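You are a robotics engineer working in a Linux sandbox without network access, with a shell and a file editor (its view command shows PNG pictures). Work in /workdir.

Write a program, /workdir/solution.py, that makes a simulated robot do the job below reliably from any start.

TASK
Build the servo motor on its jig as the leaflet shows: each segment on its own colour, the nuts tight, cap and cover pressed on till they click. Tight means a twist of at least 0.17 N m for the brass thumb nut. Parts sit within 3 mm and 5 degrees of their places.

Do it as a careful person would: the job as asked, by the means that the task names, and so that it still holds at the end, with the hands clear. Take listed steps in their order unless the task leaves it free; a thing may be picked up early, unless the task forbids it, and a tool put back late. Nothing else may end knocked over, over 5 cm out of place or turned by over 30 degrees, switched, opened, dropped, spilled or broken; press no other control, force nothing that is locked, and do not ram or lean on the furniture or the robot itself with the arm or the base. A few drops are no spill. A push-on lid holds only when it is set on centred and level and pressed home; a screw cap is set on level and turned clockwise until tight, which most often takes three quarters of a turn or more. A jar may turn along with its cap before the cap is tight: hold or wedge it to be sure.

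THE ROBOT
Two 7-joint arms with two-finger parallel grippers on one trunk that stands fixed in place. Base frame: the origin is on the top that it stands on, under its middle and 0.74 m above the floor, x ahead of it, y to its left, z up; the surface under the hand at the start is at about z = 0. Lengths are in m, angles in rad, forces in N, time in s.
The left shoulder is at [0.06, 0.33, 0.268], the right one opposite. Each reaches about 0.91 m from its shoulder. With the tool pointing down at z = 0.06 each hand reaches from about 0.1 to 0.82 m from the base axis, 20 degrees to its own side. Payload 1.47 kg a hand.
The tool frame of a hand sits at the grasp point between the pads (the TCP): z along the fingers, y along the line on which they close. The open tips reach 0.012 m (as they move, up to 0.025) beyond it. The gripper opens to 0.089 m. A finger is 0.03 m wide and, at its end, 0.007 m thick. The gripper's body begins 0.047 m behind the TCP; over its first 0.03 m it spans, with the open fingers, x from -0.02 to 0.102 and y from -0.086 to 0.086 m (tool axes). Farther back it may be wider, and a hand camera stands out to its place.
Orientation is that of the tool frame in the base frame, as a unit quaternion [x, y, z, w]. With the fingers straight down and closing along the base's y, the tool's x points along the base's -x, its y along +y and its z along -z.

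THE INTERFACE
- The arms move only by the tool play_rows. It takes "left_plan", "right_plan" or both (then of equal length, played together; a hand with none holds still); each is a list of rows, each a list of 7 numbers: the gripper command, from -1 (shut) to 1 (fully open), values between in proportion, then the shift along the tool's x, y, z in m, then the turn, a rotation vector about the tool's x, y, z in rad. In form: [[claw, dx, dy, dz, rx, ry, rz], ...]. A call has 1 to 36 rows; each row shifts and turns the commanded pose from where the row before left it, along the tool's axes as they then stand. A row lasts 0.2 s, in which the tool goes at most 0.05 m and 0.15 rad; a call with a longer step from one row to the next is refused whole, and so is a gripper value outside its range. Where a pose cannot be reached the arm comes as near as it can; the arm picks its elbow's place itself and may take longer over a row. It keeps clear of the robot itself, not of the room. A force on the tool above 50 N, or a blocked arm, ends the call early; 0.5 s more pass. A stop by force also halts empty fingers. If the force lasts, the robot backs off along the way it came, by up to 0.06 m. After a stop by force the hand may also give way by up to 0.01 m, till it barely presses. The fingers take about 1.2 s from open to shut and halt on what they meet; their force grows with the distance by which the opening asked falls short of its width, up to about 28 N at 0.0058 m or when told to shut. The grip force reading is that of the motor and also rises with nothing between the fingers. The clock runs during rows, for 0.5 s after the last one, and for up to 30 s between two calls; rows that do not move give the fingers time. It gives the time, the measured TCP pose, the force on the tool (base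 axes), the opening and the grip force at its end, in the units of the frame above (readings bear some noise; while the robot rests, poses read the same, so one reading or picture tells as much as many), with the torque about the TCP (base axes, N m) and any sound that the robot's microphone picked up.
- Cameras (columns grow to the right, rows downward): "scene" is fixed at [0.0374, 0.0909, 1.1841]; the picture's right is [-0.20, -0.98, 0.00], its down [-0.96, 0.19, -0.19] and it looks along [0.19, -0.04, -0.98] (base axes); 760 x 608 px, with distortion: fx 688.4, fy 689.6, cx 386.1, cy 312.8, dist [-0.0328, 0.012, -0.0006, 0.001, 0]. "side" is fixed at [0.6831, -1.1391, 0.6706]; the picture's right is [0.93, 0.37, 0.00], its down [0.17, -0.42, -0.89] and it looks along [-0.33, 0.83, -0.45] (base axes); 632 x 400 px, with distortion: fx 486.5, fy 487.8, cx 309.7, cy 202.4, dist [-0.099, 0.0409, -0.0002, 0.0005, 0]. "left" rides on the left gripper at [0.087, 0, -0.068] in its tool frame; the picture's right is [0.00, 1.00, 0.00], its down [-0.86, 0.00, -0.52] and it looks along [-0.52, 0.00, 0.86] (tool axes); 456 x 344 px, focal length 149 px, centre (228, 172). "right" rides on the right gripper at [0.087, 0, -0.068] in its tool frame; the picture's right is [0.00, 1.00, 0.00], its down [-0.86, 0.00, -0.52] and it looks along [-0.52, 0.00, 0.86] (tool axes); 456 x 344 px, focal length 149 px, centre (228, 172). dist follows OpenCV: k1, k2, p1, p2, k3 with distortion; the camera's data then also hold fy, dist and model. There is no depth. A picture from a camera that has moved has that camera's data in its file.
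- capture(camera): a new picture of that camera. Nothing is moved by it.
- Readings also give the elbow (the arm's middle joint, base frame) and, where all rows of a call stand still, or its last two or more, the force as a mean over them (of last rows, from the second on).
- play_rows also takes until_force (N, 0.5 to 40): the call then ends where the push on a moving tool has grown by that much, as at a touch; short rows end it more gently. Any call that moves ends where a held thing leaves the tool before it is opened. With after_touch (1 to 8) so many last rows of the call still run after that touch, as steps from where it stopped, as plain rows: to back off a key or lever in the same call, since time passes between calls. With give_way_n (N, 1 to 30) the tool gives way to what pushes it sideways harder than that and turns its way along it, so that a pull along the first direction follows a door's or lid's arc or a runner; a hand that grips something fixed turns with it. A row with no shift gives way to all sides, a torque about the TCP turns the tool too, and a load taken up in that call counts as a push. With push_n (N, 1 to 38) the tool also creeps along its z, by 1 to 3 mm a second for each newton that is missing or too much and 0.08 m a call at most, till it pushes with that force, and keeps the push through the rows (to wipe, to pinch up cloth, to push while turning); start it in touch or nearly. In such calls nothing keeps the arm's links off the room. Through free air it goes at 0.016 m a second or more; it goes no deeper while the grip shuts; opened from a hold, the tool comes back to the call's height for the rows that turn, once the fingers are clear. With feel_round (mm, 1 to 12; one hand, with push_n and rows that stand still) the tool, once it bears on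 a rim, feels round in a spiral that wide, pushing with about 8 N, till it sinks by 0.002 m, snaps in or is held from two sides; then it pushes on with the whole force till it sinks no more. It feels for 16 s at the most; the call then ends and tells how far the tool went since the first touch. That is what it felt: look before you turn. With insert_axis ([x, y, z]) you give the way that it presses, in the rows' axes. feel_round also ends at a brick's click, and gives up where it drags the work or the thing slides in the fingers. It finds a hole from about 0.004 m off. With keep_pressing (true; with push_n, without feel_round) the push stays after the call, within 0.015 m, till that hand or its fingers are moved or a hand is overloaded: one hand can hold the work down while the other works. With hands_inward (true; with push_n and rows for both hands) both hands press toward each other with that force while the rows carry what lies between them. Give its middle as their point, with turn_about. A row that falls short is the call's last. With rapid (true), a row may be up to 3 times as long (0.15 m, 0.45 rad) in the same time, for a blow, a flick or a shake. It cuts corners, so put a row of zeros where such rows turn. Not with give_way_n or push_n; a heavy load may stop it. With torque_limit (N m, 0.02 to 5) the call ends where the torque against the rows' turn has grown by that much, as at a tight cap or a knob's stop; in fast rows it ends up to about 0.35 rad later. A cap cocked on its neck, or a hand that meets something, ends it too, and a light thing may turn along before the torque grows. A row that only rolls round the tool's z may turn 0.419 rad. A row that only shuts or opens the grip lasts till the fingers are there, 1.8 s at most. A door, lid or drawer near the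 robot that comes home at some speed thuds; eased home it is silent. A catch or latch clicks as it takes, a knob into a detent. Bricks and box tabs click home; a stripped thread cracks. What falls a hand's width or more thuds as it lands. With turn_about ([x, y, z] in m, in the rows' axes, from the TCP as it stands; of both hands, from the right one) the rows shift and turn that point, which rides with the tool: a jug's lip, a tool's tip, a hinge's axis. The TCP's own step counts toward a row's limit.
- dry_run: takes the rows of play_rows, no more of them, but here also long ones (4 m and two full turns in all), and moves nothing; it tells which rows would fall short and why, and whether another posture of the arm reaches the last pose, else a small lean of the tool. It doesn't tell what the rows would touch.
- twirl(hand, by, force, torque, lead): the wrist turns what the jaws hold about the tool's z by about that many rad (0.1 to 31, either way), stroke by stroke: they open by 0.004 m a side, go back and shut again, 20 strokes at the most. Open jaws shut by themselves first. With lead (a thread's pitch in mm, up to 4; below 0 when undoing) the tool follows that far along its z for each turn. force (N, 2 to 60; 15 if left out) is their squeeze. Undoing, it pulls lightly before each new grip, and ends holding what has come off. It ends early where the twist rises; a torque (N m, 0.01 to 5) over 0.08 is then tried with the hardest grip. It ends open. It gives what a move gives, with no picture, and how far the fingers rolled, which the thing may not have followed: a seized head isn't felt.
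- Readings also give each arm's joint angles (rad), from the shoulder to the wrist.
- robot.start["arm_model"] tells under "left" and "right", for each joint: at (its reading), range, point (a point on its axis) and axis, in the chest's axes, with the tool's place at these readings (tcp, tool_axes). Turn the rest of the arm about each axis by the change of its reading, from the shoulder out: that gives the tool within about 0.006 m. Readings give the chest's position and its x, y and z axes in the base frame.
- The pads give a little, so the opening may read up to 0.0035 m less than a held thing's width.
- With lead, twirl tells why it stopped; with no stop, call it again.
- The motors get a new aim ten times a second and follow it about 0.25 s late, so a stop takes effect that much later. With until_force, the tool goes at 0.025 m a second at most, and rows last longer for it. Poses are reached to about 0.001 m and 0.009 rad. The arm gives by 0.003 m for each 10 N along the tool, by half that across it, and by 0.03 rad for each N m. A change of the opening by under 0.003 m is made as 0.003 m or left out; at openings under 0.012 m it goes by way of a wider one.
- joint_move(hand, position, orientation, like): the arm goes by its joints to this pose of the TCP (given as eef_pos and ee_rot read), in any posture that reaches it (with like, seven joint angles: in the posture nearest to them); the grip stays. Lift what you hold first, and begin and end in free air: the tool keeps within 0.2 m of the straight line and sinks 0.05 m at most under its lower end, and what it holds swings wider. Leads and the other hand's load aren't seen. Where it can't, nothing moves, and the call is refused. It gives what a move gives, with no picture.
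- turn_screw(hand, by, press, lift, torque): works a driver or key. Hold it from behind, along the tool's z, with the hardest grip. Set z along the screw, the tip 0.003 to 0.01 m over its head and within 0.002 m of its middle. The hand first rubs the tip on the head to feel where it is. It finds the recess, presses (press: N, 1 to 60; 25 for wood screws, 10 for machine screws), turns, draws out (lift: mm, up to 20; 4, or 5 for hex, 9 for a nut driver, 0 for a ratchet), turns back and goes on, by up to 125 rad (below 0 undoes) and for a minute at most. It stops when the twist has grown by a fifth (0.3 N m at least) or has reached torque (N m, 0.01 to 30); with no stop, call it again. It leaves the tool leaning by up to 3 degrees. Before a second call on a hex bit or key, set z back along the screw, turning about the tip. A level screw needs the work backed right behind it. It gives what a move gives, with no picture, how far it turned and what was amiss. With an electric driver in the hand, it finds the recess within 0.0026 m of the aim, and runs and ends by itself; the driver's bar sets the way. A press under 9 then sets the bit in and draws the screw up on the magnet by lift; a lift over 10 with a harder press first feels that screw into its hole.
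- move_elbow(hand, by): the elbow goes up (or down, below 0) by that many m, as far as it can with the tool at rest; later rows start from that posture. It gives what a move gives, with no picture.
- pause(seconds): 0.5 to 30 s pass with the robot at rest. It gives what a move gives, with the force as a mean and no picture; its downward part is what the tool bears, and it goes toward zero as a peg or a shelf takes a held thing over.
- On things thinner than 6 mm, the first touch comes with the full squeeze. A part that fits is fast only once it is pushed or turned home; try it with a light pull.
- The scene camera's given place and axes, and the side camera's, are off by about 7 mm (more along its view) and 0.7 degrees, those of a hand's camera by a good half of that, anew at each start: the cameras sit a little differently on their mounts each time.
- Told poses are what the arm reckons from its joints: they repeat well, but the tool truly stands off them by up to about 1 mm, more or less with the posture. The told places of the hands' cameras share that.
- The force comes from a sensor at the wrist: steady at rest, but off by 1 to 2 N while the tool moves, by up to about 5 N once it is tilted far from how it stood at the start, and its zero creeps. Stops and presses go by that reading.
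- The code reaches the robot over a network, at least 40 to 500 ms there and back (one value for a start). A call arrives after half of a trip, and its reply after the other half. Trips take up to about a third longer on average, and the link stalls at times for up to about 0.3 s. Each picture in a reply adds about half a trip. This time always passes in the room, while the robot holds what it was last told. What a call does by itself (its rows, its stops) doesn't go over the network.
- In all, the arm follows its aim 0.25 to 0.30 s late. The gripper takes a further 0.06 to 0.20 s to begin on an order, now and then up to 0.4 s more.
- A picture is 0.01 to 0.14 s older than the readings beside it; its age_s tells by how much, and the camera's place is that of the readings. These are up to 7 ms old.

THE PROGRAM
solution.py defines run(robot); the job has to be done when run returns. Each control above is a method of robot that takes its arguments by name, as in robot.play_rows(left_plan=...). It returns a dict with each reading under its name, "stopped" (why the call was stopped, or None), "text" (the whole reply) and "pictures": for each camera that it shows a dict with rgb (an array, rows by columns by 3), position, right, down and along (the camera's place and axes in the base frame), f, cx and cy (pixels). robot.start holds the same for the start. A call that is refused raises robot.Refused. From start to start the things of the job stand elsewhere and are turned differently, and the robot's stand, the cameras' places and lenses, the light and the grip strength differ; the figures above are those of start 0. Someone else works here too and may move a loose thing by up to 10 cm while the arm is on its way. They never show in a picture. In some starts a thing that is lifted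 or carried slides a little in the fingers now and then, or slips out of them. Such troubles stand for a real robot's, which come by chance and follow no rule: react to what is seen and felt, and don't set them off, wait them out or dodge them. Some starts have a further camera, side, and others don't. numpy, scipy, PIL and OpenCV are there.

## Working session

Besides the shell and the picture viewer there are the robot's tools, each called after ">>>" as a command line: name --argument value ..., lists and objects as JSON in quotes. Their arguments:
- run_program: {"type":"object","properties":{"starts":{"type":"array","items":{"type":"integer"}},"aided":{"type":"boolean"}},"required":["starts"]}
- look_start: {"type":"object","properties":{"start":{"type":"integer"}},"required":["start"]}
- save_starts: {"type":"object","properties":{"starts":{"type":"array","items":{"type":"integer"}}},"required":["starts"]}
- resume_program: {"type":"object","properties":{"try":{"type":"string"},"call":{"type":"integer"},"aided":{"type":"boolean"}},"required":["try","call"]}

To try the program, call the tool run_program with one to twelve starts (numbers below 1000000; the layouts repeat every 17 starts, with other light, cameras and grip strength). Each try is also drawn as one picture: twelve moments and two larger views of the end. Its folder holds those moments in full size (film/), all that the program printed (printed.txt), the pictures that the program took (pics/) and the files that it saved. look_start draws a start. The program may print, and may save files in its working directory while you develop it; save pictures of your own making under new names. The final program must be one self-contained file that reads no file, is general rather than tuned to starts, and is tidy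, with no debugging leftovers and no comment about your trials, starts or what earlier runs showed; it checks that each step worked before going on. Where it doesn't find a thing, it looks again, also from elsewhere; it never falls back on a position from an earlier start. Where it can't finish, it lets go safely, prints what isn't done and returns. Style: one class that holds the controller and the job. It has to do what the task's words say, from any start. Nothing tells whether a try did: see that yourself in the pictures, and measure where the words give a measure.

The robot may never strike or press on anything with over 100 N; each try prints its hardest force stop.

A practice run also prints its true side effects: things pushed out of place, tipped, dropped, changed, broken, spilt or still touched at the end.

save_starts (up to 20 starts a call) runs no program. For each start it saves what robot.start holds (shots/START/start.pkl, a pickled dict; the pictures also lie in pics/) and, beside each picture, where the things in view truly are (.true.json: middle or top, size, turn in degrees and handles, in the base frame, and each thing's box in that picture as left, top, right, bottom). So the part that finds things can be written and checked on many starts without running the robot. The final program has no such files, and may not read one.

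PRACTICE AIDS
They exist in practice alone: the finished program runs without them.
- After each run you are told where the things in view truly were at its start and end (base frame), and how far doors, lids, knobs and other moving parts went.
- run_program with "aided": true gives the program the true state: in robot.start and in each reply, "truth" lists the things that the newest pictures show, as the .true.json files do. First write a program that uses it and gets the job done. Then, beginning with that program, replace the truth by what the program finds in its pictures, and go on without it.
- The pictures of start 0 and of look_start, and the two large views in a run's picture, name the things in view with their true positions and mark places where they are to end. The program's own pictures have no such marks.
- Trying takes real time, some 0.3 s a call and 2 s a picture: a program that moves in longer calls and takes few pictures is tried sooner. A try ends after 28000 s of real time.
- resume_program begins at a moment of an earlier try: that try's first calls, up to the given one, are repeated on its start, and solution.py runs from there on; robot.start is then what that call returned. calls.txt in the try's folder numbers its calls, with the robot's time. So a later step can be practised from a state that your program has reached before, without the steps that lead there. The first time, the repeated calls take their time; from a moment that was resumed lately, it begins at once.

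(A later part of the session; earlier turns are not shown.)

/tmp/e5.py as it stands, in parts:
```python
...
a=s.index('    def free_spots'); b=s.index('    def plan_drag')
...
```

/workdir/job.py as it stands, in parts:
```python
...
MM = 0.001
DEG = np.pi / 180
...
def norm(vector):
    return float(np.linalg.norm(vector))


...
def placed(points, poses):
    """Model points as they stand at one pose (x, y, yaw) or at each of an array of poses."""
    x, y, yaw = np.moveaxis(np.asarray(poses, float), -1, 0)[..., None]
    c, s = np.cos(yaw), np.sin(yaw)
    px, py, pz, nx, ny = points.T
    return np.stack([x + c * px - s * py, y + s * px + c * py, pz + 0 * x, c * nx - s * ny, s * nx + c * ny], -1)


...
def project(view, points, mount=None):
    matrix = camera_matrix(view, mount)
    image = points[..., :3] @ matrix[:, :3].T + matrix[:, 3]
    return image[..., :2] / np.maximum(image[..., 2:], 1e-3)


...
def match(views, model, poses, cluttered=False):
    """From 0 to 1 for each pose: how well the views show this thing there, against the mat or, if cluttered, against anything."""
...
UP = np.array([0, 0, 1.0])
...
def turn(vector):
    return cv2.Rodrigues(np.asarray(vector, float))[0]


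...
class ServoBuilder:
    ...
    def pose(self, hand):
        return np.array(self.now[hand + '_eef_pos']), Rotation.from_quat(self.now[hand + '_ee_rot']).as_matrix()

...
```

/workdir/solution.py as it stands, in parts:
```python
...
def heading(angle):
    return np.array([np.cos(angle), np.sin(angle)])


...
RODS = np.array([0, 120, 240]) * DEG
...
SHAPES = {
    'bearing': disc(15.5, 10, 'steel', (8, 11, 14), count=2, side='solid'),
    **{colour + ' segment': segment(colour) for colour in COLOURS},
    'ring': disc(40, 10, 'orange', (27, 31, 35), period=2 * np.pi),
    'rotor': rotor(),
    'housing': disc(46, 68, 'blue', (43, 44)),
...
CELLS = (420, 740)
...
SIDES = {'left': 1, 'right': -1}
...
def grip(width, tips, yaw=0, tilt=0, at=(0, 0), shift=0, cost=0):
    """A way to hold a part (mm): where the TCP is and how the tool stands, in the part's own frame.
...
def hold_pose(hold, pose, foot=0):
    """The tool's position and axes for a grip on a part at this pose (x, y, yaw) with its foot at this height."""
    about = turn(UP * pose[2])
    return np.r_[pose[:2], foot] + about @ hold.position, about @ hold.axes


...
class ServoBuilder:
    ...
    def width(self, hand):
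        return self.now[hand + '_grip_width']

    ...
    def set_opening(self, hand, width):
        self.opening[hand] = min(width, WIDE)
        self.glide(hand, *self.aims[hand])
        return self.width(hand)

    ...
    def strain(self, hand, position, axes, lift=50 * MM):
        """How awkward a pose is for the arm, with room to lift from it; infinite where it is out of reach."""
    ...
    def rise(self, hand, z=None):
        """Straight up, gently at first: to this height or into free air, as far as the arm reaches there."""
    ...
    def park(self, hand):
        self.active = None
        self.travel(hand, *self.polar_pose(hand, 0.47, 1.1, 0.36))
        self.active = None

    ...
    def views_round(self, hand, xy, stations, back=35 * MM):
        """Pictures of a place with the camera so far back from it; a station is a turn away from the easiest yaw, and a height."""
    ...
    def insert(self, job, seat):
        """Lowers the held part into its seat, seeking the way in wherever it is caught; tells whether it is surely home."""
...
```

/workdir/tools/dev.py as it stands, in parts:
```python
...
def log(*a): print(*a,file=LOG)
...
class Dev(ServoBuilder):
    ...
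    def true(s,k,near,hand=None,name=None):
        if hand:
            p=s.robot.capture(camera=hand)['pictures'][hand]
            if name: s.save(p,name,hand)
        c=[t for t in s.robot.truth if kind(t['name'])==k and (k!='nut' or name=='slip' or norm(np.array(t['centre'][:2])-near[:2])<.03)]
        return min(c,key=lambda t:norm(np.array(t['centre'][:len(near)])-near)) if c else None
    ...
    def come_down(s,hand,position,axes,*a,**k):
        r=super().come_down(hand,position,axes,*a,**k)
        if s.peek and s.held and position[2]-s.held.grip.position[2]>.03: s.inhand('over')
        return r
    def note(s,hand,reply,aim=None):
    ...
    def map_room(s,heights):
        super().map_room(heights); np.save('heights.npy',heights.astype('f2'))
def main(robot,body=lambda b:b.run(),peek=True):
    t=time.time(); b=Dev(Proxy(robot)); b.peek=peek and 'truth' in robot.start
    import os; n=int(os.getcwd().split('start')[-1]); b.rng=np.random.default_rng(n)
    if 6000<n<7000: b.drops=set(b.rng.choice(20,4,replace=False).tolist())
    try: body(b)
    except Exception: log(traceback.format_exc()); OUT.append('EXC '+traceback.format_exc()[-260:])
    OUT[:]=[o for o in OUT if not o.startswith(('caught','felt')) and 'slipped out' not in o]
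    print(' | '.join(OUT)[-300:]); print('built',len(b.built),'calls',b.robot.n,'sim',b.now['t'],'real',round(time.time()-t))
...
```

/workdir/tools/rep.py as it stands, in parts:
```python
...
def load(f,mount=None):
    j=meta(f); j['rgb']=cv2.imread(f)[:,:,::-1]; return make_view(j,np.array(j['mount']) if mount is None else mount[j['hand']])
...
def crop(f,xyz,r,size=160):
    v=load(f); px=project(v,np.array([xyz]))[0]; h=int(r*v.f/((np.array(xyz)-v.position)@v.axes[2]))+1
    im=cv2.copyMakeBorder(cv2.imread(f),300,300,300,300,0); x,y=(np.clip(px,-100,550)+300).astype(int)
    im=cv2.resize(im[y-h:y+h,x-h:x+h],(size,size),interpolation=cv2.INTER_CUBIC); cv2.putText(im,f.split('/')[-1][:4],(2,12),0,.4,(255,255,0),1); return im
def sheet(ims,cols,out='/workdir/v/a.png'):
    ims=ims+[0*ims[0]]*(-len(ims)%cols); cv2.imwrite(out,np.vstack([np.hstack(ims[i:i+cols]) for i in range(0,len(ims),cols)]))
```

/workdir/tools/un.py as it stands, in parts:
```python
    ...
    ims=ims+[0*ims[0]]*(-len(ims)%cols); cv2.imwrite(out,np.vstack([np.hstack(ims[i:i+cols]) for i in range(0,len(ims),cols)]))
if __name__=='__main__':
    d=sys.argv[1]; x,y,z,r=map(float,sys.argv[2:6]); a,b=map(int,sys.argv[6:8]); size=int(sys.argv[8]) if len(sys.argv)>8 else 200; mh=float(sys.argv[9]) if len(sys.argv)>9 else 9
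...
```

View /workdir/v/a.png

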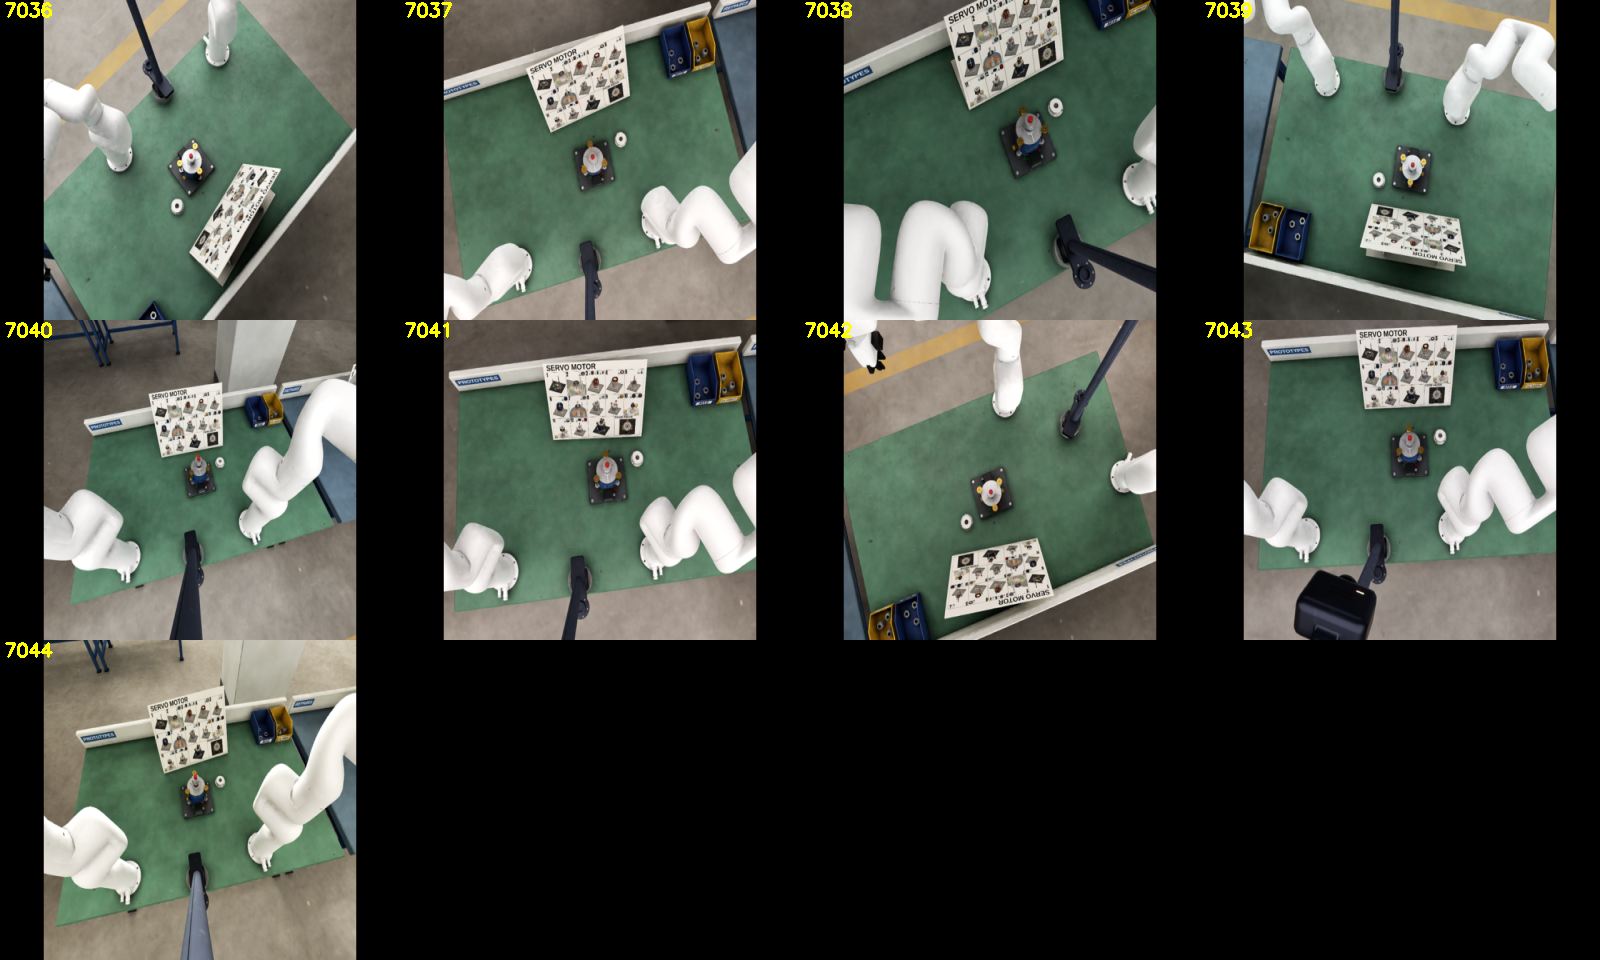

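```bash
cd /workdir && cat > tools/audit.py <<'E'
import sys; sys.path.insert(0,'/workdir/tools'); import dev
from dev import *
JIGS={7036:(.34,-.1,0),7037:(.34,-.1,0)}
def body(b):
    import os; n=int(re.search(r'start(\d+)',os.getcwd())[1]); guess=np.array(JIGS[n],float)
    b.map_room(np.zeros(CELLS,'f4')); b.jig={h:guess.copy() for h in SIDES}
    b.built=[Record(kind=k,model=SHAPES[k],pose=guess.copy(),foot=f,lost=False) for k,f in (('housing',.028),('shield',.092),('pulley',.136),('cap',.16))]
    seen={}
    def grab():
        for t in b.robot.truth: seen[t['name'],tuple(np.round(t['centre'],2))]=t
    old=b.look
    def look(h):
        v=old(h); grab(); return v
    b.look=look
    b.robot.capture(camera='scene'); grab()
    b.views_round('right',guess[:2],((0,.32),(-.8,.3),(.8,.3)))
    for (name,_),t in sorted(seen.items()): log('## TRUE',name,np.array(t['centre'])*1000-np.r_[guess[:2]*1000,0],'tilt',t['tilt'],'yaw',t['yaw'])
    for rod in RODS:
        xy=guess[:2]+.054*heading(rod); hold=grip(34,6.5)
        position,axes=min((hold_pose(hold,np.r_[xy,rod+a],.105) for a in (0,np.pi)),key=lambda p:b.strain('right',*p))
        b.rise('right'); b.set_opening('right',.034); met=b.come_down('right',position,axes)
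        r=b.robot.twirl(hand='right',by=3,torque=.17,lead=1.0); b.note('right',r); b.opening['right']=b.width('right')
        log('## NUT',met,r['stopped'],r['fingers rolled'])
    b.rise('right'); b.park('right')
def run(robot): dev.main(robot,body)
E
cp tools/audit.py solution.py; tail -1 runs/071_start7037/calls.txt
```

```text
1121 2809.7 s joint_move
```

>>> resume_program --try "071_start7037" --call 1121 --aided true

```text
start 7037: the program ran to its end; ended at 2908 s after 36 calls; force stops 0; side effects: none; picture: runs/072_start7037/film.png
truly, at the start (base frame, m): motor bearing middle [0.583, 0.27, 0.005], turned -107.0 degrees; motor bearing middle [0.222, 0.08, 0.005], turned -29.0 degrees; yellow stator segment middle [0.172, 0.345, 0.026], turned 131.0 degrees; green stator segment middle [0.297, -0.226, 0.026], turned -57.0 degrees; red stator segment middle [0.386, 0.201, 0.026], turned -26.0 degrees; yellow stator segment middle [0.577, 0.14, 0.026], turned 153.0 degrees; green stator segment middle [0.444, 0.176, 0.026], turned -47.0 degrees; red stator segment middle [0.336, 0.035, 0.026], turned 87.0 degrees; orange bus ring middle [0.374, 0.356, 0.005], turned 176.0 degrees; blue stator housing middle [0.416, -0.362, 0.034], turned -85.0 degrees; servo rotor middle [0.188, -0.306, 0.07], turned -35.0 degrees; front shield middle [0.321, -0.642, 0.014], turned 165.0 degrees; brown lip seal middle [0.242, -0.439, 0.005], turned 160.0 degrees; black shaft spacer middle [0.288, -0.435, 0.005], turned -179.0 degrees; toothed pulley middle [0.504, -0.472, 0.011], turned 62.0 degrees; brass thumb nut middle [0.508, -0.404, 0.007], turned -32.0 degrees
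truly, at the end (base frame, m): motor bearing middle [0.34, -0.101, 0.097], turned -164.0 degrees; motor bearing middle [0.34, -0.1, 0.033], turned 21.0 degrees; yellow stator segment middle [0.34, -0.069, 0.054], turned 91.0 degrees; green stator segment middle [0.367, -0.116, 0.054], turned -30.0 degrees; red stator segment middle [0.313, -0.116, 0.054], turned -152.0 degrees; yellow stator segment middle [0.34, -0.131, 0.054], turned -92.0 degrees; green stator segment middle [0.313, -0.084, 0.054], turned 149.0 degrees; red stator segment middle [0.367, -0.084, 0.054], turned 30.0 degrees; orange bus ring middle [0.339, -0.1, 0.08], turned 117.0 degrees; blue stator housing middle [0.34, -0.1, 0.062], turned -38.0 degrees; servo rotor middle [0.34, -0.1, 0.099], turned -3.0 degrees; front shield middle [0.348, -0.101, 0.105], turned -90.0 degrees; brown lip seal middle [0.34, -0.1, 0.119], turned -116.0 degrees; black shaft spacer middle [0.339, -0.1, 0.131], turned -106.0 degrees; toothed pulley middle [0.34, -0.1, 0.147], turned 122.0 degrees; brass thumb nut middle [0.313, -0.053, 0.112], turned 71.0 degrees

built 4 calls 36 sim 2908.2 real 103
```

>>> resume_program --try "071_start7036" --call 1593 --aided true

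```text
start 7036: the program ran to its end; ended at 4056 s after 36 calls; force stops 0; side effects: none; picture: runs/073_start7036/film.png
truly, at the start (base frame, m): motor bearing middle [0.259, 0.122, 0.005], turned -167.0 degrees; motor bearing middle [0.295, 0.198, 0.005], turned 71.0 degrees; yellow stator segment middle [0.415, 0.018, 0.026], turned 165.0 degrees; green stator segment middle [0.448, 0.19, 0.026], turned 91.0 degrees; red stator segment middle [0.43, 0.329, 0.026], turned 62.0 degrees; yellow stator segment middle [0.242, 0.403, 0.026], turned 79.0 degrees; green stator segment middle [0.381, 0.406, 0.026], turned -144.0 degrees; red stator segment middle [0.37, 0.271, 0.026], turned -104.0 degrees; orange bus ring middle [0.57, 0.267, 0.005], turned 140.0 degrees; blue stator housing middle [0.375, -0.366, 0.034], turned 30.0 degrees; servo rotor middle [0.239, -0.033, 0.07], turned 1.0 degrees; front shield middle [0.388, -0.528, 0.014], turned 46.0 degrees; brown lip seal middle [0.455, -0.113, 0.005], turned -157.0 degrees; black shaft spacer middle [0.57, -0.36, 0.005], turned 13.0 degrees; toothed pulley middle [0.26, -0.473, 0.011], turned -14.0 degrees; brass thumb nut middle [0.163, -0.437, 0.007], turned -155.0 degrees
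truly, at the end (base frame, m): motor bearing middle [0.34, -0.1, 0.097], turned 174.0 degrees; motor bearing middle [0.34, -0.1, 0.033], turned 83.0 degrees; yellow stator segment middle [0.34, -0.069, 0.054], turned 90.0 degrees; green stator segment middle [0.367, -0.115, 0.054], turned -31.0 degrees; red stator segment middle [0.367, -0.084, 0.054], turned 31.0 degrees; yellow stator segment middle [0.34, -0.131, 0.054], turned -90.0 degrees; green stator segment middle [0.313, -0.084, 0.054], turned 150.0 degrees; red stator segment middle [0.313, -0.115, 0.054], turned -150.0 degrees; orange bus ring middle [0.34, -0.1, 0.08], turned -12.0 degrees; blue stator housing middle [0.34, -0.1, 0.062], turned 75.0 degrees; servo rotor middle [0.34, -0.1, 0.099], turned -11.0 degrees; front shield middle [0.336, -0.108, 0.105], turned 151.0 degrees; brown lip seal middle [0.34, -0.1, 0.119], turned 110.0 degrees; black shaft spacer middle [0.34, -0.1, 0.131], turned 133.0 degrees; toothed pulley middle [0.34, -0.1, 0.147], turned 61.0 degrees; brass thumb nut middle [0.313, -0.147, 0.112], turned -90.0 degrees

built 4 calls 36 sim 4056.0 real 109
```

```bash
cd /workdir && cp final.py solution.py && cmp solution.py v/final_v12.py && echo restored; for d in runs/072_* runs/073_*; do echo == $d; grep -E '^## (TRUE|NUT)|Error' $d/log.txt | cut -c1-220; done
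```

```text
restored
== runs/072_start7037
## TRUE black shaft spacer [ -1.   0. 131.] tilt 0 yaw -106.0
## TRUE blue stator housing [ 0.  0. 62.] tilt 0 yaw -38.0
## TRUE brass thumb nut [-27.  47. 112.] tilt 0 yaw 74.0
## TRUE brown lip seal [  0.   0. 119.] tilt 0 yaw -116.0
## TRUE front shield [  8.  -1. 105.] tilt 0 yaw -90.0
## TRUE green stator segment [-27.  16.  54.] tilt 180 yaw 149.0
## TRUE green stator segment [ 27. -16.  54.] tilt 0 yaw -30.0
## TRUE motor bearing [ 0.  0. 33.] tilt 0 yaw 21.0
## TRUE motor bearing [ 0. -1. 97.] tilt 0 yaw -164.0
## TRUE orange bus ring [-1.  0. 80.] tilt 0 yaw 117.0
## TRUE red stator segment [-27. -16.  54.] tilt 0 yaw -152.0
## TRUE red stator segment [27. 16. 54.] tilt 0 yaw 30.0
## TRUE servo rotor [ 0.  0. 99.] tilt 0 yaw -3.0
## TRUE toothed pulley [  0.   0. 147.] tilt 0 yaw 122.0
## TRUE yellow stator segment [  0. -31.  54.] tilt 0 yaw -92.0
## TRUE yellow stator segment [ 0. 31. 54.] tilt 0 yaw 91.0
## NUT False the twist at the wrist rose to the torque asked for 0.017
## NUT False the twist at the wrist rose to the torque asked for 0.297
## NUT False the twist at the wrist rose to the torque asked for 0.017
== runs/073_start7036
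## TRUE black shaft spacer [  0.   0. 131.] tilt 0 yaw 133.0
## TRUE blue stator housing [ 0.  0. 62.] tilt 0 yaw 75.0
## TRUE brass thumb nut [-27. -47. 112.] tilt 0 yaw -90.0
## TRUE brown lip seal [  0.   0. 119.] tilt 0 yaw 110.0
## TRUE front shield [ -4.  -8. 105.] tilt 0 yaw 151.0
## TRUE green stator segment [-27.  16.  54.] tilt 180 yaw 150.0
## TRUE green stator segment [ 27. -15.  54.] tilt 0 yaw -31.0
## TRUE motor bearing [ 0.  0. 33.] tilt 0 yaw 83.0
## TRUE motor bearing [ 0.  0. 97.] tilt 0 yaw 174.0
## TRUE orange bus ring [ 0.  0. 80.] tilt 0 yaw -12.0
## TRUE red stator segment [-27. -15.  54.] tilt 0 yaw -150.0
## TRUE red stator segment [27. 16. 54.] tilt 0 yaw 31.0
## TRUE servo rotor [ 0.  0. 99.] tilt 0 yaw -11.0
## TRUE toothed pulley [  0.   0. 147.] tilt 0 yaw 61.0
## TRUE yellow stator segment [  0. -31.  54.] tilt 0 yaw -90.0
## TRUE yellow stator segment [ 0. 31. 54.] tilt 0 yaw 90.0
## NUT False the twist at the wrist rose to the torque asked for 0.017
## NUT False the twist at the wrist rose to the torque asked for 0.017
## NUT False the twist at the wrist rose to the torque asked for 0.017
```

```bash
cd /workdir && cmp solution.py final.py && echo ok; python3 - <<'E'
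import json
t=json.load(open('start0/pics/000_scene.true.json')) if __import__('os').path.exists('start0/pics/000_scene.true.json') else json.load(open(__import__('glob').glob('shots/0/pics/*scene.true.json')[0]))
print({k:v for k,v in t.items() if k!='things'} if isinstance(t,dict) else '')
th=t['things'] if isinstance(t,dict) else t
for x in th:
    if any(k in x['name'] for k in('green','seal','pulley','housing')): print(x)
E
sed -n '1,175p' src/a_head.py
```

```text
ok
{'time_s': 0.0}
{'name': 'green stator segment', 'centre': [0.44, -0.007, 0.026], 'size': [0.018, 0.04, 0.051], 'yaw': -22.0, 'tilt': 0, 'foot_top_z': [0.0, 0.051], 'box': [389, 203, 411, 221]}
{'name': 'green stator segment', 'centre': [0.209, 0.354, 0.026], 'size': [0.018, 0.04, 0.051], 'yaw': 116.0, 'tilt': 0, 'foot_top_z': [0.0, 0.051], 'box': [209, 366, 230, 387]}
{'name': 'blue stator housing', 'centre': [0.151, -0.071, 0.034], 'size': [0.092, 0.092, 0.068], 'yaw': -170.0, 'tilt': 0, 'foot_top_z': [0.0, 0.068], 'box': [441, 332, 499, 390]}
{'name': 'brown lip seal', 'centre': [0.292, -0.245, 0.005], 'size': [0.026, 0.026, 0.01], 'yaw': -33.0, 'tilt': 0, 'foot_top_z': [0.0, 0.01], 'box': [538, 260, 554, 276]}
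{'name': 'toothed pulley', 'centre': [0.143, -0.433, 0.011], 'size': [0.035, 0.035, 0.022], 'yaw': 170.0, 'tilt': 0, 'foot_top_z': [0.0, 0.022], 'box': [658, 317, 683, 340]}
"""Builds the servo motor on its jig, working from the two hand cameras and the wrist force sensors."""
import itertools
import re
from contextlib import suppress
from types import SimpleNamespace as Record

import cv2
import numpy as np
from scipy.ndimage import grey_closing, maximum_filter
from scipy.optimize import least_squares
from scipy.sparse import csr_matrix
from scipy.sparse.csgraph import dijkstra
from scipy.spatial.transform import Rotation

MM = 0.001
DEG = np.pi / 180


# ---------------------------------------------------------------- geometry

def ramp(x, zero, one):
    return np.clip((x - zero) / (one - zero), 0, 1)


def wrap(angle):
    return (angle + np.pi) % (2 * np.pi) - np.pi


def heading(angle):
    return np.array([np.cos(angle), np.sin(angle)])


def heading3(angle):
    return np.r_[heading(angle), 0]


def norm(vector):
    return float(np.linalg.norm(vector))


def eased(length):
    """Shares of a way that is so many full rows long, one to a row, with a gentle start and end."""
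    rows = np.arange(int(length + 2.6) if length > 0.4 else 1)
    steps = np.minimum(np.minimum(rows, rows[::-1]) + 1, 2.5)
    return steps.cumsum() / steps.sum()


def circle(radius, z, count=24, centre=(0, 0)):
    """Points of a level circle given in mm, as rows of x, y, z (m) and the outward normal."""
    normal = heading(np.arange(count) * 2 * np.pi / count).T
    return np.c_[(radius * normal + centre) * MM, np.full(count, z * MM), normal]


def polygon(corners, z, step):
    """The same for an anticlockwise polygon, with a point about every `step` mm."""
    corners, rows = np.array(corners, float), []
    for a, b in zip(corners, np.roll(corners, -1, 0)):
        count = max(1, round(norm(b - a) / step))
        along = (b - a) / norm(b - a)
        for share in (np.arange(count) + 1) / (count + 1):
            rows.append([*(a + share * (b - a)) * MM, z * MM, along[1], -along[0]])
    return np.array(rows)


def box(x0, x1, y0, y1, z, step):
    return polygon([(x0, y0), (x1, y0), (x1, y1), (x0, y1)], z, step)


def placed(points, poses):
    """Model points as they stand at one pose (x, y, yaw) or at each of an array of poses."""
    x, y, yaw = np.moveaxis(np.asarray(poses, float), -1, 0)[..., None]
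    c, s = np.cos(yaw), np.sin(yaw)
    px, py, pz, nx, ny = points.T
    return np.stack([x + c * px - s * py, y + s * px + c * py, pz + 0 * x, c * nx - s * ny, s * nx + c * ny], -1)


def around(points, angles):
    return np.vstack([placed(points, (0, 0, angle)) for angle in angles])


# ---------------------------------------------------------------- the things

ANY_YAW = np.arange(24) * 15 * DEG
RODS = np.array([0, 120, 240]) * DEG
POCKETS = (30 + 60 * np.arange(6)) * DEG
COLOURS = ('red', 'yellow', 'green')
SEGMENT_CAP = [(-9, -11), (0.6, -17), (4.2, -8.5), (5, 0), (4.2, 8.5), (0.6, 17), (-9, 11)]
SEGMENT_CORE = [(-9, -11.5), (3.5, -20), (7.7, -10.5), (9, 0), (7.7, 10.5), (3.5, 20), (-9, 11.5)]


def shape(outline, marks, blocks, count=1, period=0, rims=None, middle=None, lying=None):
    """A thing's outline, its coloured marks and the blocks (x, y, half sizes, corner radius, top; mm) it fills.

    It looks the same after a turn by its period, and after any turn where that is 0. Its walls reach as far
    below the height `middle` as the outline lies above it. `lying` is its shape once it has fallen on its side.
    """
    blocks = np.array(blocks, float) * MM
    return Record(outline=outline, marks=marks, blocks=blocks, count=count, period=period, lying=lying,
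                  rims=outline if rims is None else rims, middle=outline[0, 2] / 2 if middle is None else middle * MM,
                  top=blocks[:, 5].max(), radius=float(np.hypot(*outline[:, :2].T).max()), girth=norm(blocks[0, 2:4]) + blocks[0, 4])


def face(z, *radii):
    return np.vstack([circle(radius, z, 12) for radius in radii])


def roller(x0, x1, radius, middle, share=1):
    """The outline of a cylinder that lies along x with its axis at the height `middle`, or so much of its upper side."""
    points = box(x0, x1, -share * radius, share * radius, middle, max(2.5, radius / 4))
    points[:, 2] += np.sqrt(np.maximum((radius * MM) ** 2 - points[:, 1] ** 2, 0))
    return points


def disc(radius, height, colour, marked, count=1, side=None, period=np.pi):
    half = height / 2
    lying = shape(roller(-half, half, radius, radius), [(side or colour, roller(-half / 2, half / 2, radius, radius, 0.5))],
                  [(0, 0, half, radius, 0, 2 * radius)], period=period, middle=radius)
    return shape(circle(radius, height), [(colour, face(height, *marked))], [(0, 0, 0, 0, radius, height)], count,
                 rims=circle(radius, height, 48), lying=lying)


def segment(colour):
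    end, core = box(18, 25.5, -17, 17, 9, 2.5), box(-17.5, 17.5, -19, 19, 9, 4)
    end[:, 2] += end[:, 3].clip(0) * 7 * MM * ramp(abs(end[:, 1]), 17 * MM, 9 * MM)
    ends = around(end[end[:, 3] > -0.5], (0, np.pi))
    marks = [(colour, around(box(20.5, 22.5, -9, 9, 14, 5), (0, np.pi))), ('solid', box(-10, 10, -8, 8, 17, 5))]
    lying = shape(np.vstack([ends[::2], core[abs(core[:, 4]) > 0.5]]), marks, [(0, 0, 25.5, 20, 0, 18)], period=np.pi, rims=ends, middle=9)
    return shape(polygon(SEGMENT_CORE, 46, 5), [(colour, polygon(np.array(SEGMENT_CAP) * (0.5, 0.7) - (1, 0), 51, 4))],
                 [(0, 0, 5, 16, 4, 51)], count=2, period=2 * np.pi, rims=polygon(SEGMENT_CAP, 51, 2), lying=lying)


def rotor():
    sides = np.vstack([roller(20, 62, 5, 21), roller(66, 100, 4, 21)])
    lying = shape(np.vstack([roller(-15, 15, 21, 21), sides[sides[:, 3] == 0][::2]]),
                  [('dark', roller(-9, 9, 21, 21, 0.5)), ('solid', box(24, 104, -1, 1, 26, 8))],
                  [(0, 0, 15, 21, 0, 42), (43, 0, 70, 6, 0, 27)], period=2 * np.pi, middle=21)
    shaft = np.vstack([circle(0, z, 1) for z in range(69, 140, 10)])
    return shape(circle(21, 45), [('dark', face(45, 13, 17)), ('solid', shaft)],
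                 [(0, 0, 0, 0, 21, 47), (0, 0, 0, 0, 7, 95), (0, 0, 0, 0, 4, 139)], rims=circle(21, 45, 48), lying=lying)


def nut():
    model = disc(12, 14, 'brass', (6, 9), count=3, period=2 * np.pi)
    body, collar = roller(-3, 7, 12, 12), roller(-7, -3, 6.5, 12)
    model.lying.outline = model.lying.rims = np.vstack([body[(body[:, 0] > -2 * MM) | (abs(body[:, 1]) > 6.5 * MM)], collar[collar[:, 0] < -4 * MM]])
    return model


def cover():
    lying = shape(box(-7, 7, -20, 20, 34, 4), [('dark', box(-3, 3, -14, 14, 34, 5))], [(0, 0, 7, 20, 0, 34)], period=2 * np.pi)
    return shape(box(-17, 17, -20, 20, 14, 4), [('dark', np.vstack([box(-11, 11, -14, 14, 14, 7), face(14, 4)]))],
                 [(0, 0, 17, 20, 0, 14)], period=np.pi, lying=lying)


SHAPES = {
    'bearing': disc(15.5, 10, 'steel', (8, 11, 14), count=2, side='solid'),
    **{colour + ' segment': segment(colour) for colour in COLOURS},
    'ring': disc(40, 10, 'orange', (27, 31, 35), period=2 * np.pi),
    'rotor': rotor(),
    'housing': disc(46, 68, 'blue', (43, 44)),
    'shield': shape(np.vstack([around(circle(46, 12, 48)[3:14], RODS), around(circle(8, 12, 12, (54, 0))[[0, 1, 2, 3, 9, 10, 11]], RODS)]),
                    [('light', face(13, 28, 40)), ('light', around(circle(5, 12, 6, (53, 0)), RODS))],
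                    [(0, 0, 0, 0, 46, 13), (0, 0, 0, 0, 20, 27)] + [(*54 * heading(rod), 0, 0, 9, 13) for rod in RODS], period=2 * np.pi / 3),
    'nut': nut(),
    'seal': disc(13, 10, 'brown', (9, 10.5)),
    'spacer': disc(9, 10, 'dark', (3, 6)),
    'pulley': disc(17.4, 22, 'light', (8, 11, 14), side='solid'),
    'cover': cover(),
    'cap': disc(7.8, 14, 'red', (2, 4), period=2 * np.pi),
    'stand': shape(circle(26, 14), [('light', face(22, 12, 18))], [(0, 0, 0, 0, 29, 21)]),
}
UNDERSIDES = {'cap': (face(14, 1, 2), face(14, 5.2), 0.8), 'ring': (face(10, 25, 30), face(10, 27.5), 1.09),
              'nut': (face(14, 6.8, 7.1), face(14, 5.2, 5.6), 0.95), 'cover': (box(-13.5, 13.5, -16.5, 16.5, 14, 3), face(14, 4, 8), 0.78)}
JIG = shape(box(-88, 72, -85, 85, 12, 14),
            [('dark', np.vstack([box(-60, 50, -76, 76, 12, 20), box(40, 64, -60, 60, 12, 30)])),
```

```bash
cd /workdir && grep -h -E '^## fallen \w+ segment' runs/0[4-6]*/log.txt | wc -l; grep -E '^## fallen \w+ segment' runs/0[4-6]*/log.txt | grep -E 'upright.*\]\), (17[0-9]|180),' | cut -c1-170 | head -12; ls v | head -80
```

```text
494
runs/046_start1/log.txt:## fallen red segment call 165 upright [ 357.2 -220.6  316.5] foot 0  true (array([ 356., -219.,   26.]), 180, 137.0)
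runs/046_start3/log.txt:## fallen green segment call 158 upright [140.3  18.4 319.5] foot 0  true (array([139.,  20.,  26.]), 180, -41.0)
runs/046_start3/log.txt:## fallen green segment call 175 upright [184.1 107.3 225.6] foot 0  true (array([185., 109.,  26.]), 180, -135.0)
runs/050_start3016/log.txt:## fallen green segment call 368 upright [268.2 -82.5 127.1] foot 0  true (array([267., -84.,  26.]), 180, 126.0)
runs/051_start2050/log.txt:## fallen red segment call 344 upright [349.2 299.  448.9] foot 0  true (array([350., 296.,  26.]), 180, -91.0)
runs/051_start2050/log.txt:## fallen red segment call 362 upright [353.4 297.  314.1] foot 0  true (array([352., 297.,  26.]), 180, -45.0)
runs/055_start6001/log.txt:## fallen red segment call 331 upright [394.9 173.9 405.1] foot 0  true (array([394., 173.,  26.]), 180, -135.0)
runs/055_start6001/log.txt:## fallen red segment call 358 upright [390.3 169.1 227.7] foot 0  true (array([391., 170.,  26.]), 180, -132.0)
runs/055_start6006/log.txt:## fallen red segment call 251 upright [336.2 112.2  57.3] foot 0  true (array([336., 111.,  26.]), 180, 58.0)
runs/056_start6019/log.txt:## fallen yellow segment call 277 upright [180.2 593.5 150.1] foot 0  true (array([182., 594.,  26.]), 180, 150.0)
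runs/056_start6019/log.txt:## fallen green segment call 325 upright [397.2 262.4 147.1] foot 0  true (array([399., 262.,  26.]), 180, 147.0)
runs/056_start6021/log.txt:## fallen red segment call 323 upright [312.9  24.6  62.1] foot 0  true (array([312.,  24.,  26.]), 180, 63.0)
H.pkl
a.png
b.png
c.png
cal_left.npy
cal_right.npy
det.pkl
final_v10.py
final_v12.py
leaf.png
m0.png
m1.png
m2.png
pairs.pkl
survey_cal.pkl
```

```bash
cd /workdir && cat > /tmp/c.py <<'E'
import sys; sys.path.insert(0,'/workdir/tools')
from rep import *
import os
groups={0:[],180:[],90:[]}
for f in sorted(glob.glob('/workdir/runs/0[4-6]*/log.txt')):
    for l in open(f):
        m=re.match(r'## fallen (\w+) segment call (\d+) (\w+) .*foot 0  true \(array\(\[ *([-\d.]+), +([-\d.]+), +([-\d.]+)\]\), (\d+), ([-\d.]+)',l)
        if m:
            t=int(m[7]); g=0 if t<3 else 180 if t>177 else 90 if abs(t-90)<8 else None
            p=f'{os.path.dirname(f)}/{int(m[2]):04d}_look.png'
            if g is not None and os.path.exists(p): groups[g].append((p,np.array([float(m[4]),float(m[5]),float(m[6])])/1000,float(m[8]),m[1]))
print({g:len(v) for g,v in groups.items()})
pickle.dump(groups,open('/tmp/seg.pkl','wb'))
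rng=np.random.default_rng(0); ims=[]
for g,n in ((0,6),(180,6),(90,12)):
    for i in rng.choice(len(groups[g]),n,replace=False):
        p,c,y,col=groups[g][i]; im=crop(p,c+(0,0,.018*(g!=90)),.036,260); cv2.putText(im,f'tilt {g}',(170,14),0,.5,(0,255,255),1); ims.append(im)
sheet(ims,6)
E
python3 /tmp/c.py
```

```text
{0: 178, 180: 61, 90: 102}
```

View /workdir/v/a.png

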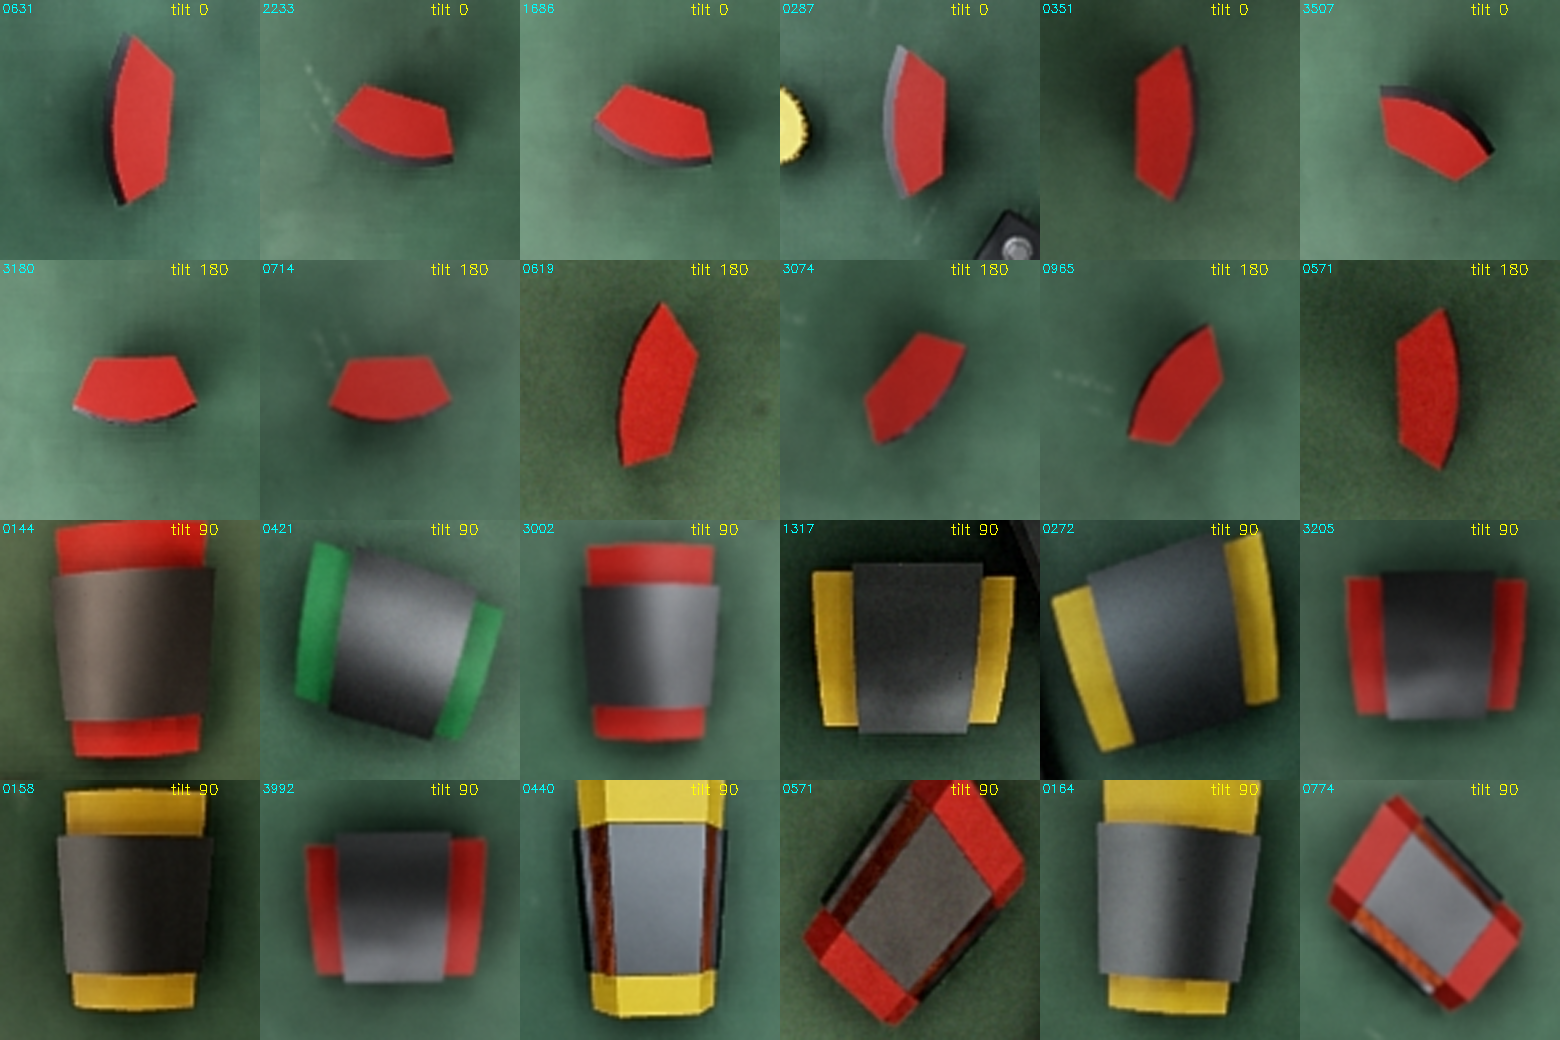

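View /workdir/v/leaf.png

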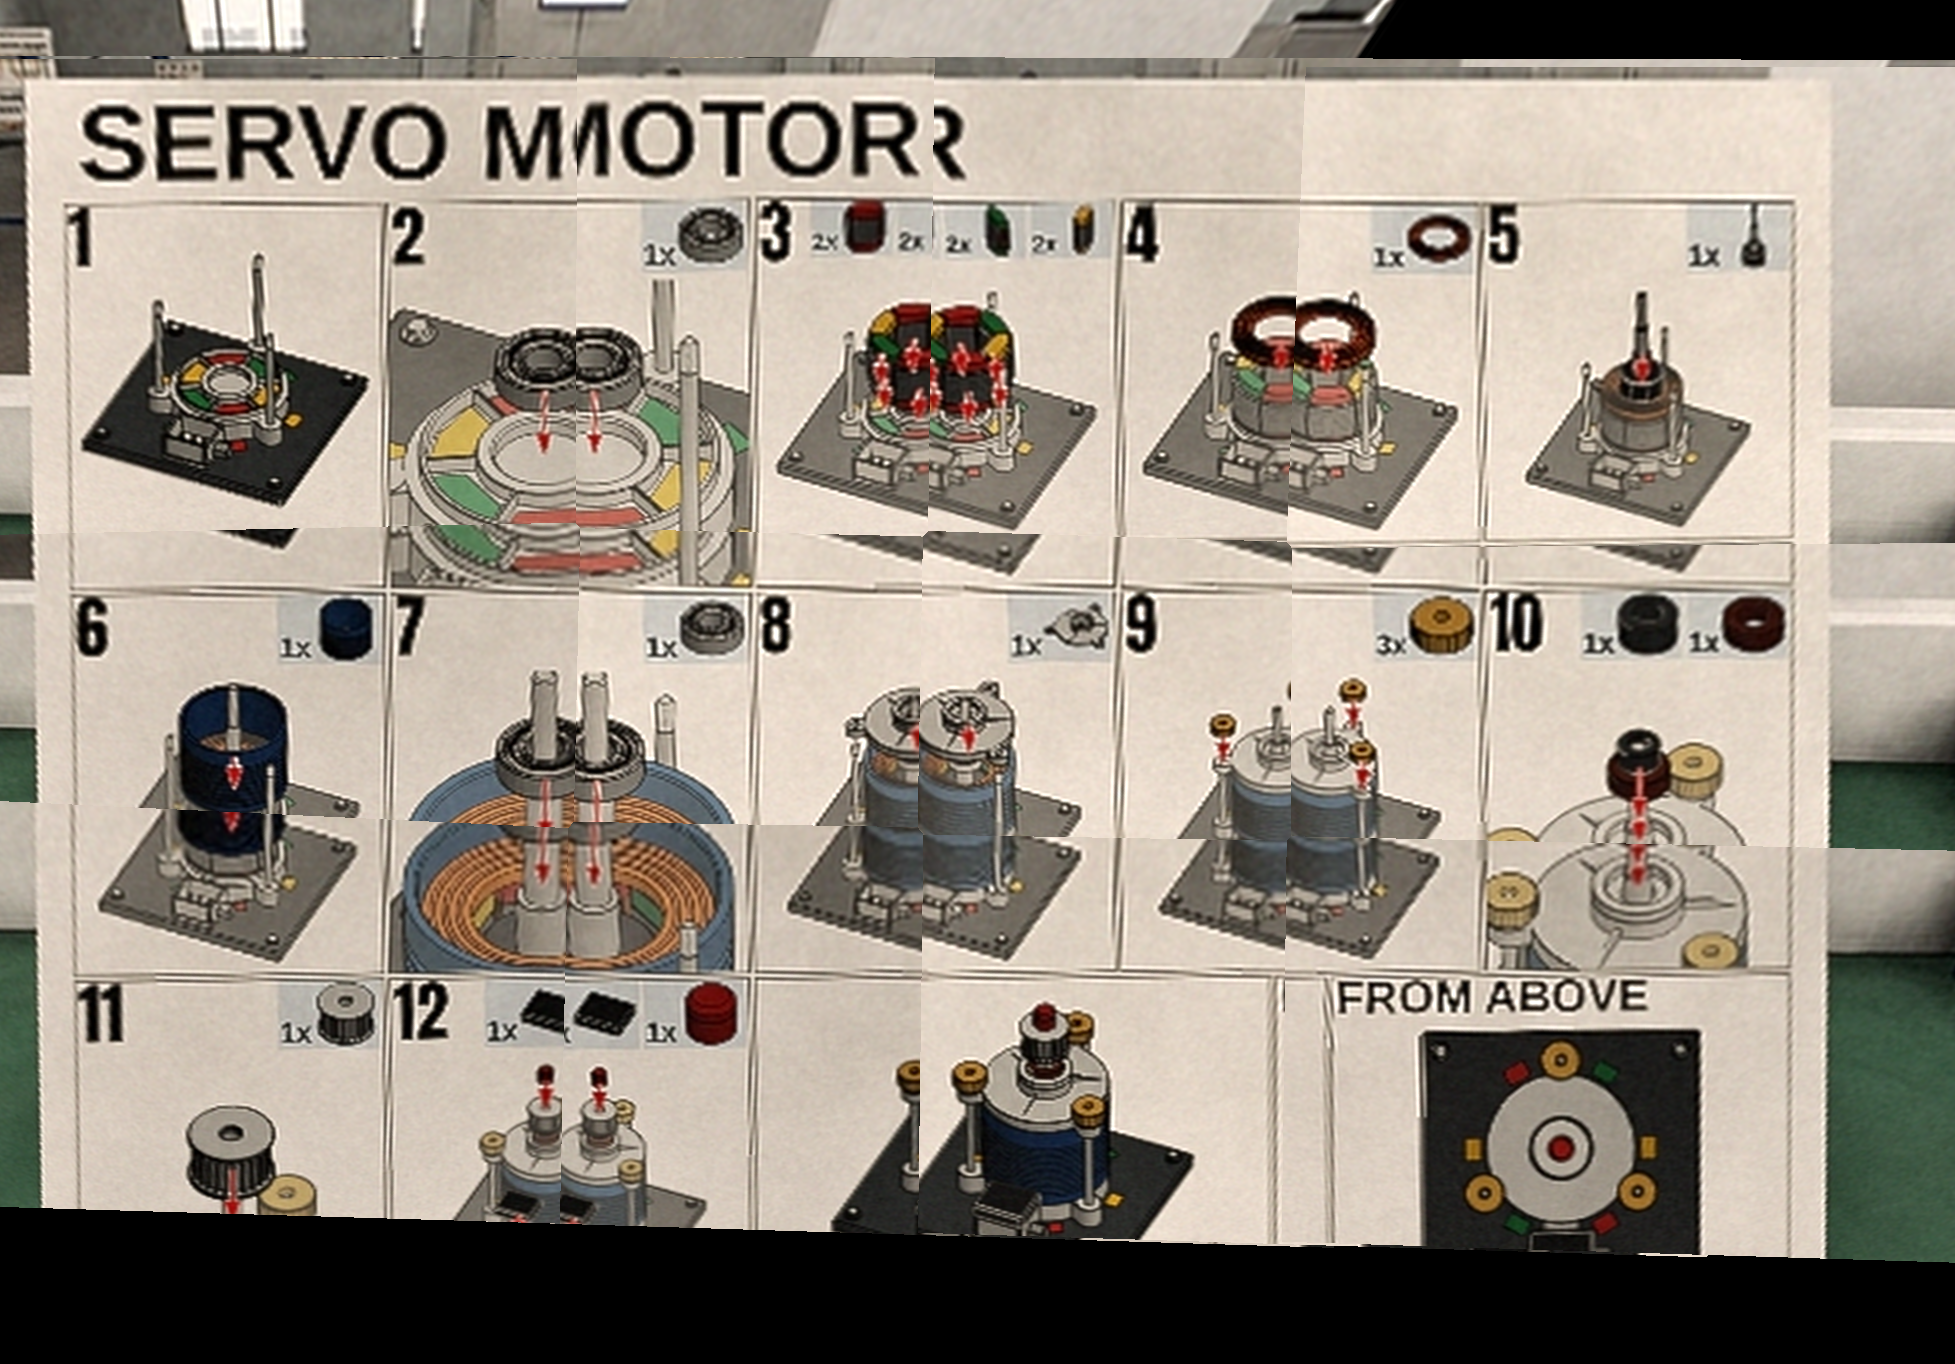

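```bash
cd /workdir && cat > /tmp/d.py <<'E'
import sys; sys.path.insert(0,'/workdir/tools')
from rep import *
import os
rows=[]
for f in sorted(glob.glob('/workdir/runs/0[4-6]*/log.txt')):
    for l in open(f):
        m=re.match(r'## fallen (\w+) segment call (\d+) (\w+) \[ *([-\d.]+) +([-\d.]+) +([-\d.]+)\] foot 0  true \(array\(\[ *([-\d.]+), +([-\d.]+), +([-\d.]+)\]\), (\d+), ([-\d.]+)',l)
        if m:
            p=f'{os.path.dirname(f)}/{int(m[2]):04d}_look.png'; pose=np.array([float(m[4])*MM,float(m[5])*MM,float(m[6])*DEG]); c=np.array([float(m[7]),float(m[8]),float(m[9])])*MM
            if os.path.exists(p) and norm(pose[:2]-c[:2])<5*MM: rows.append(dict(p=p,col=m[1],att=m[3],pose=pose,c=c,tilt=int(m[10]),yaw=float(m[11])))
pickle.dump(rows,open('/tmp/seg.pkl','wb'))
def rect(r,z,half=30,res=.25):
    v=load(r['p']); g=np.arange(-half,half,res)*MM; X,Y=np.meshgrid(g,g); P=np.c_[X.ravel(),Y.ravel(),np.full(X.size,z),np.zeros((X.size,2))]
    px=project(v,placed(P,r['pose'])[:,:3]).reshape(*X.shape,2).astype('f4')
    cam=(v.position-np.r_[r['pose'][:2],0])@turn(UP*r['pose'][2])*1000
    return cv2.remap(cv2.imread(r['p']),px[...,0],px[...,1],cv2.INTER_CUBIC),cam
if __name__=='__main__':
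    out=[]
    for t in (0,180):
        seen={}
        for r in rows:
            if r['att']=='upright' and abs(r['tilt']-t)<3: seen.setdefault((r['p'].split('/')[-2],r['col'],tuple((r['c'][:2]*100).round())),r)
        L=[(rect(r,.051),r) for r in seen.values()]; L.sort(key=lambda a:a[0][1][0]); print(t,len(L))
        for i in np.linspace(0,len(L)-1,14).astype(int):
            (im,cam),r=L[i]; cv2.putText(im,f'{t} cam {cam.round().astype(int).tolist()}',(2,14),0,.45,(0,255,255),1); out.append(im)
    sheet(out,7)
E
python3 /tmp/d.py
```

```text
0 82
180 42
```

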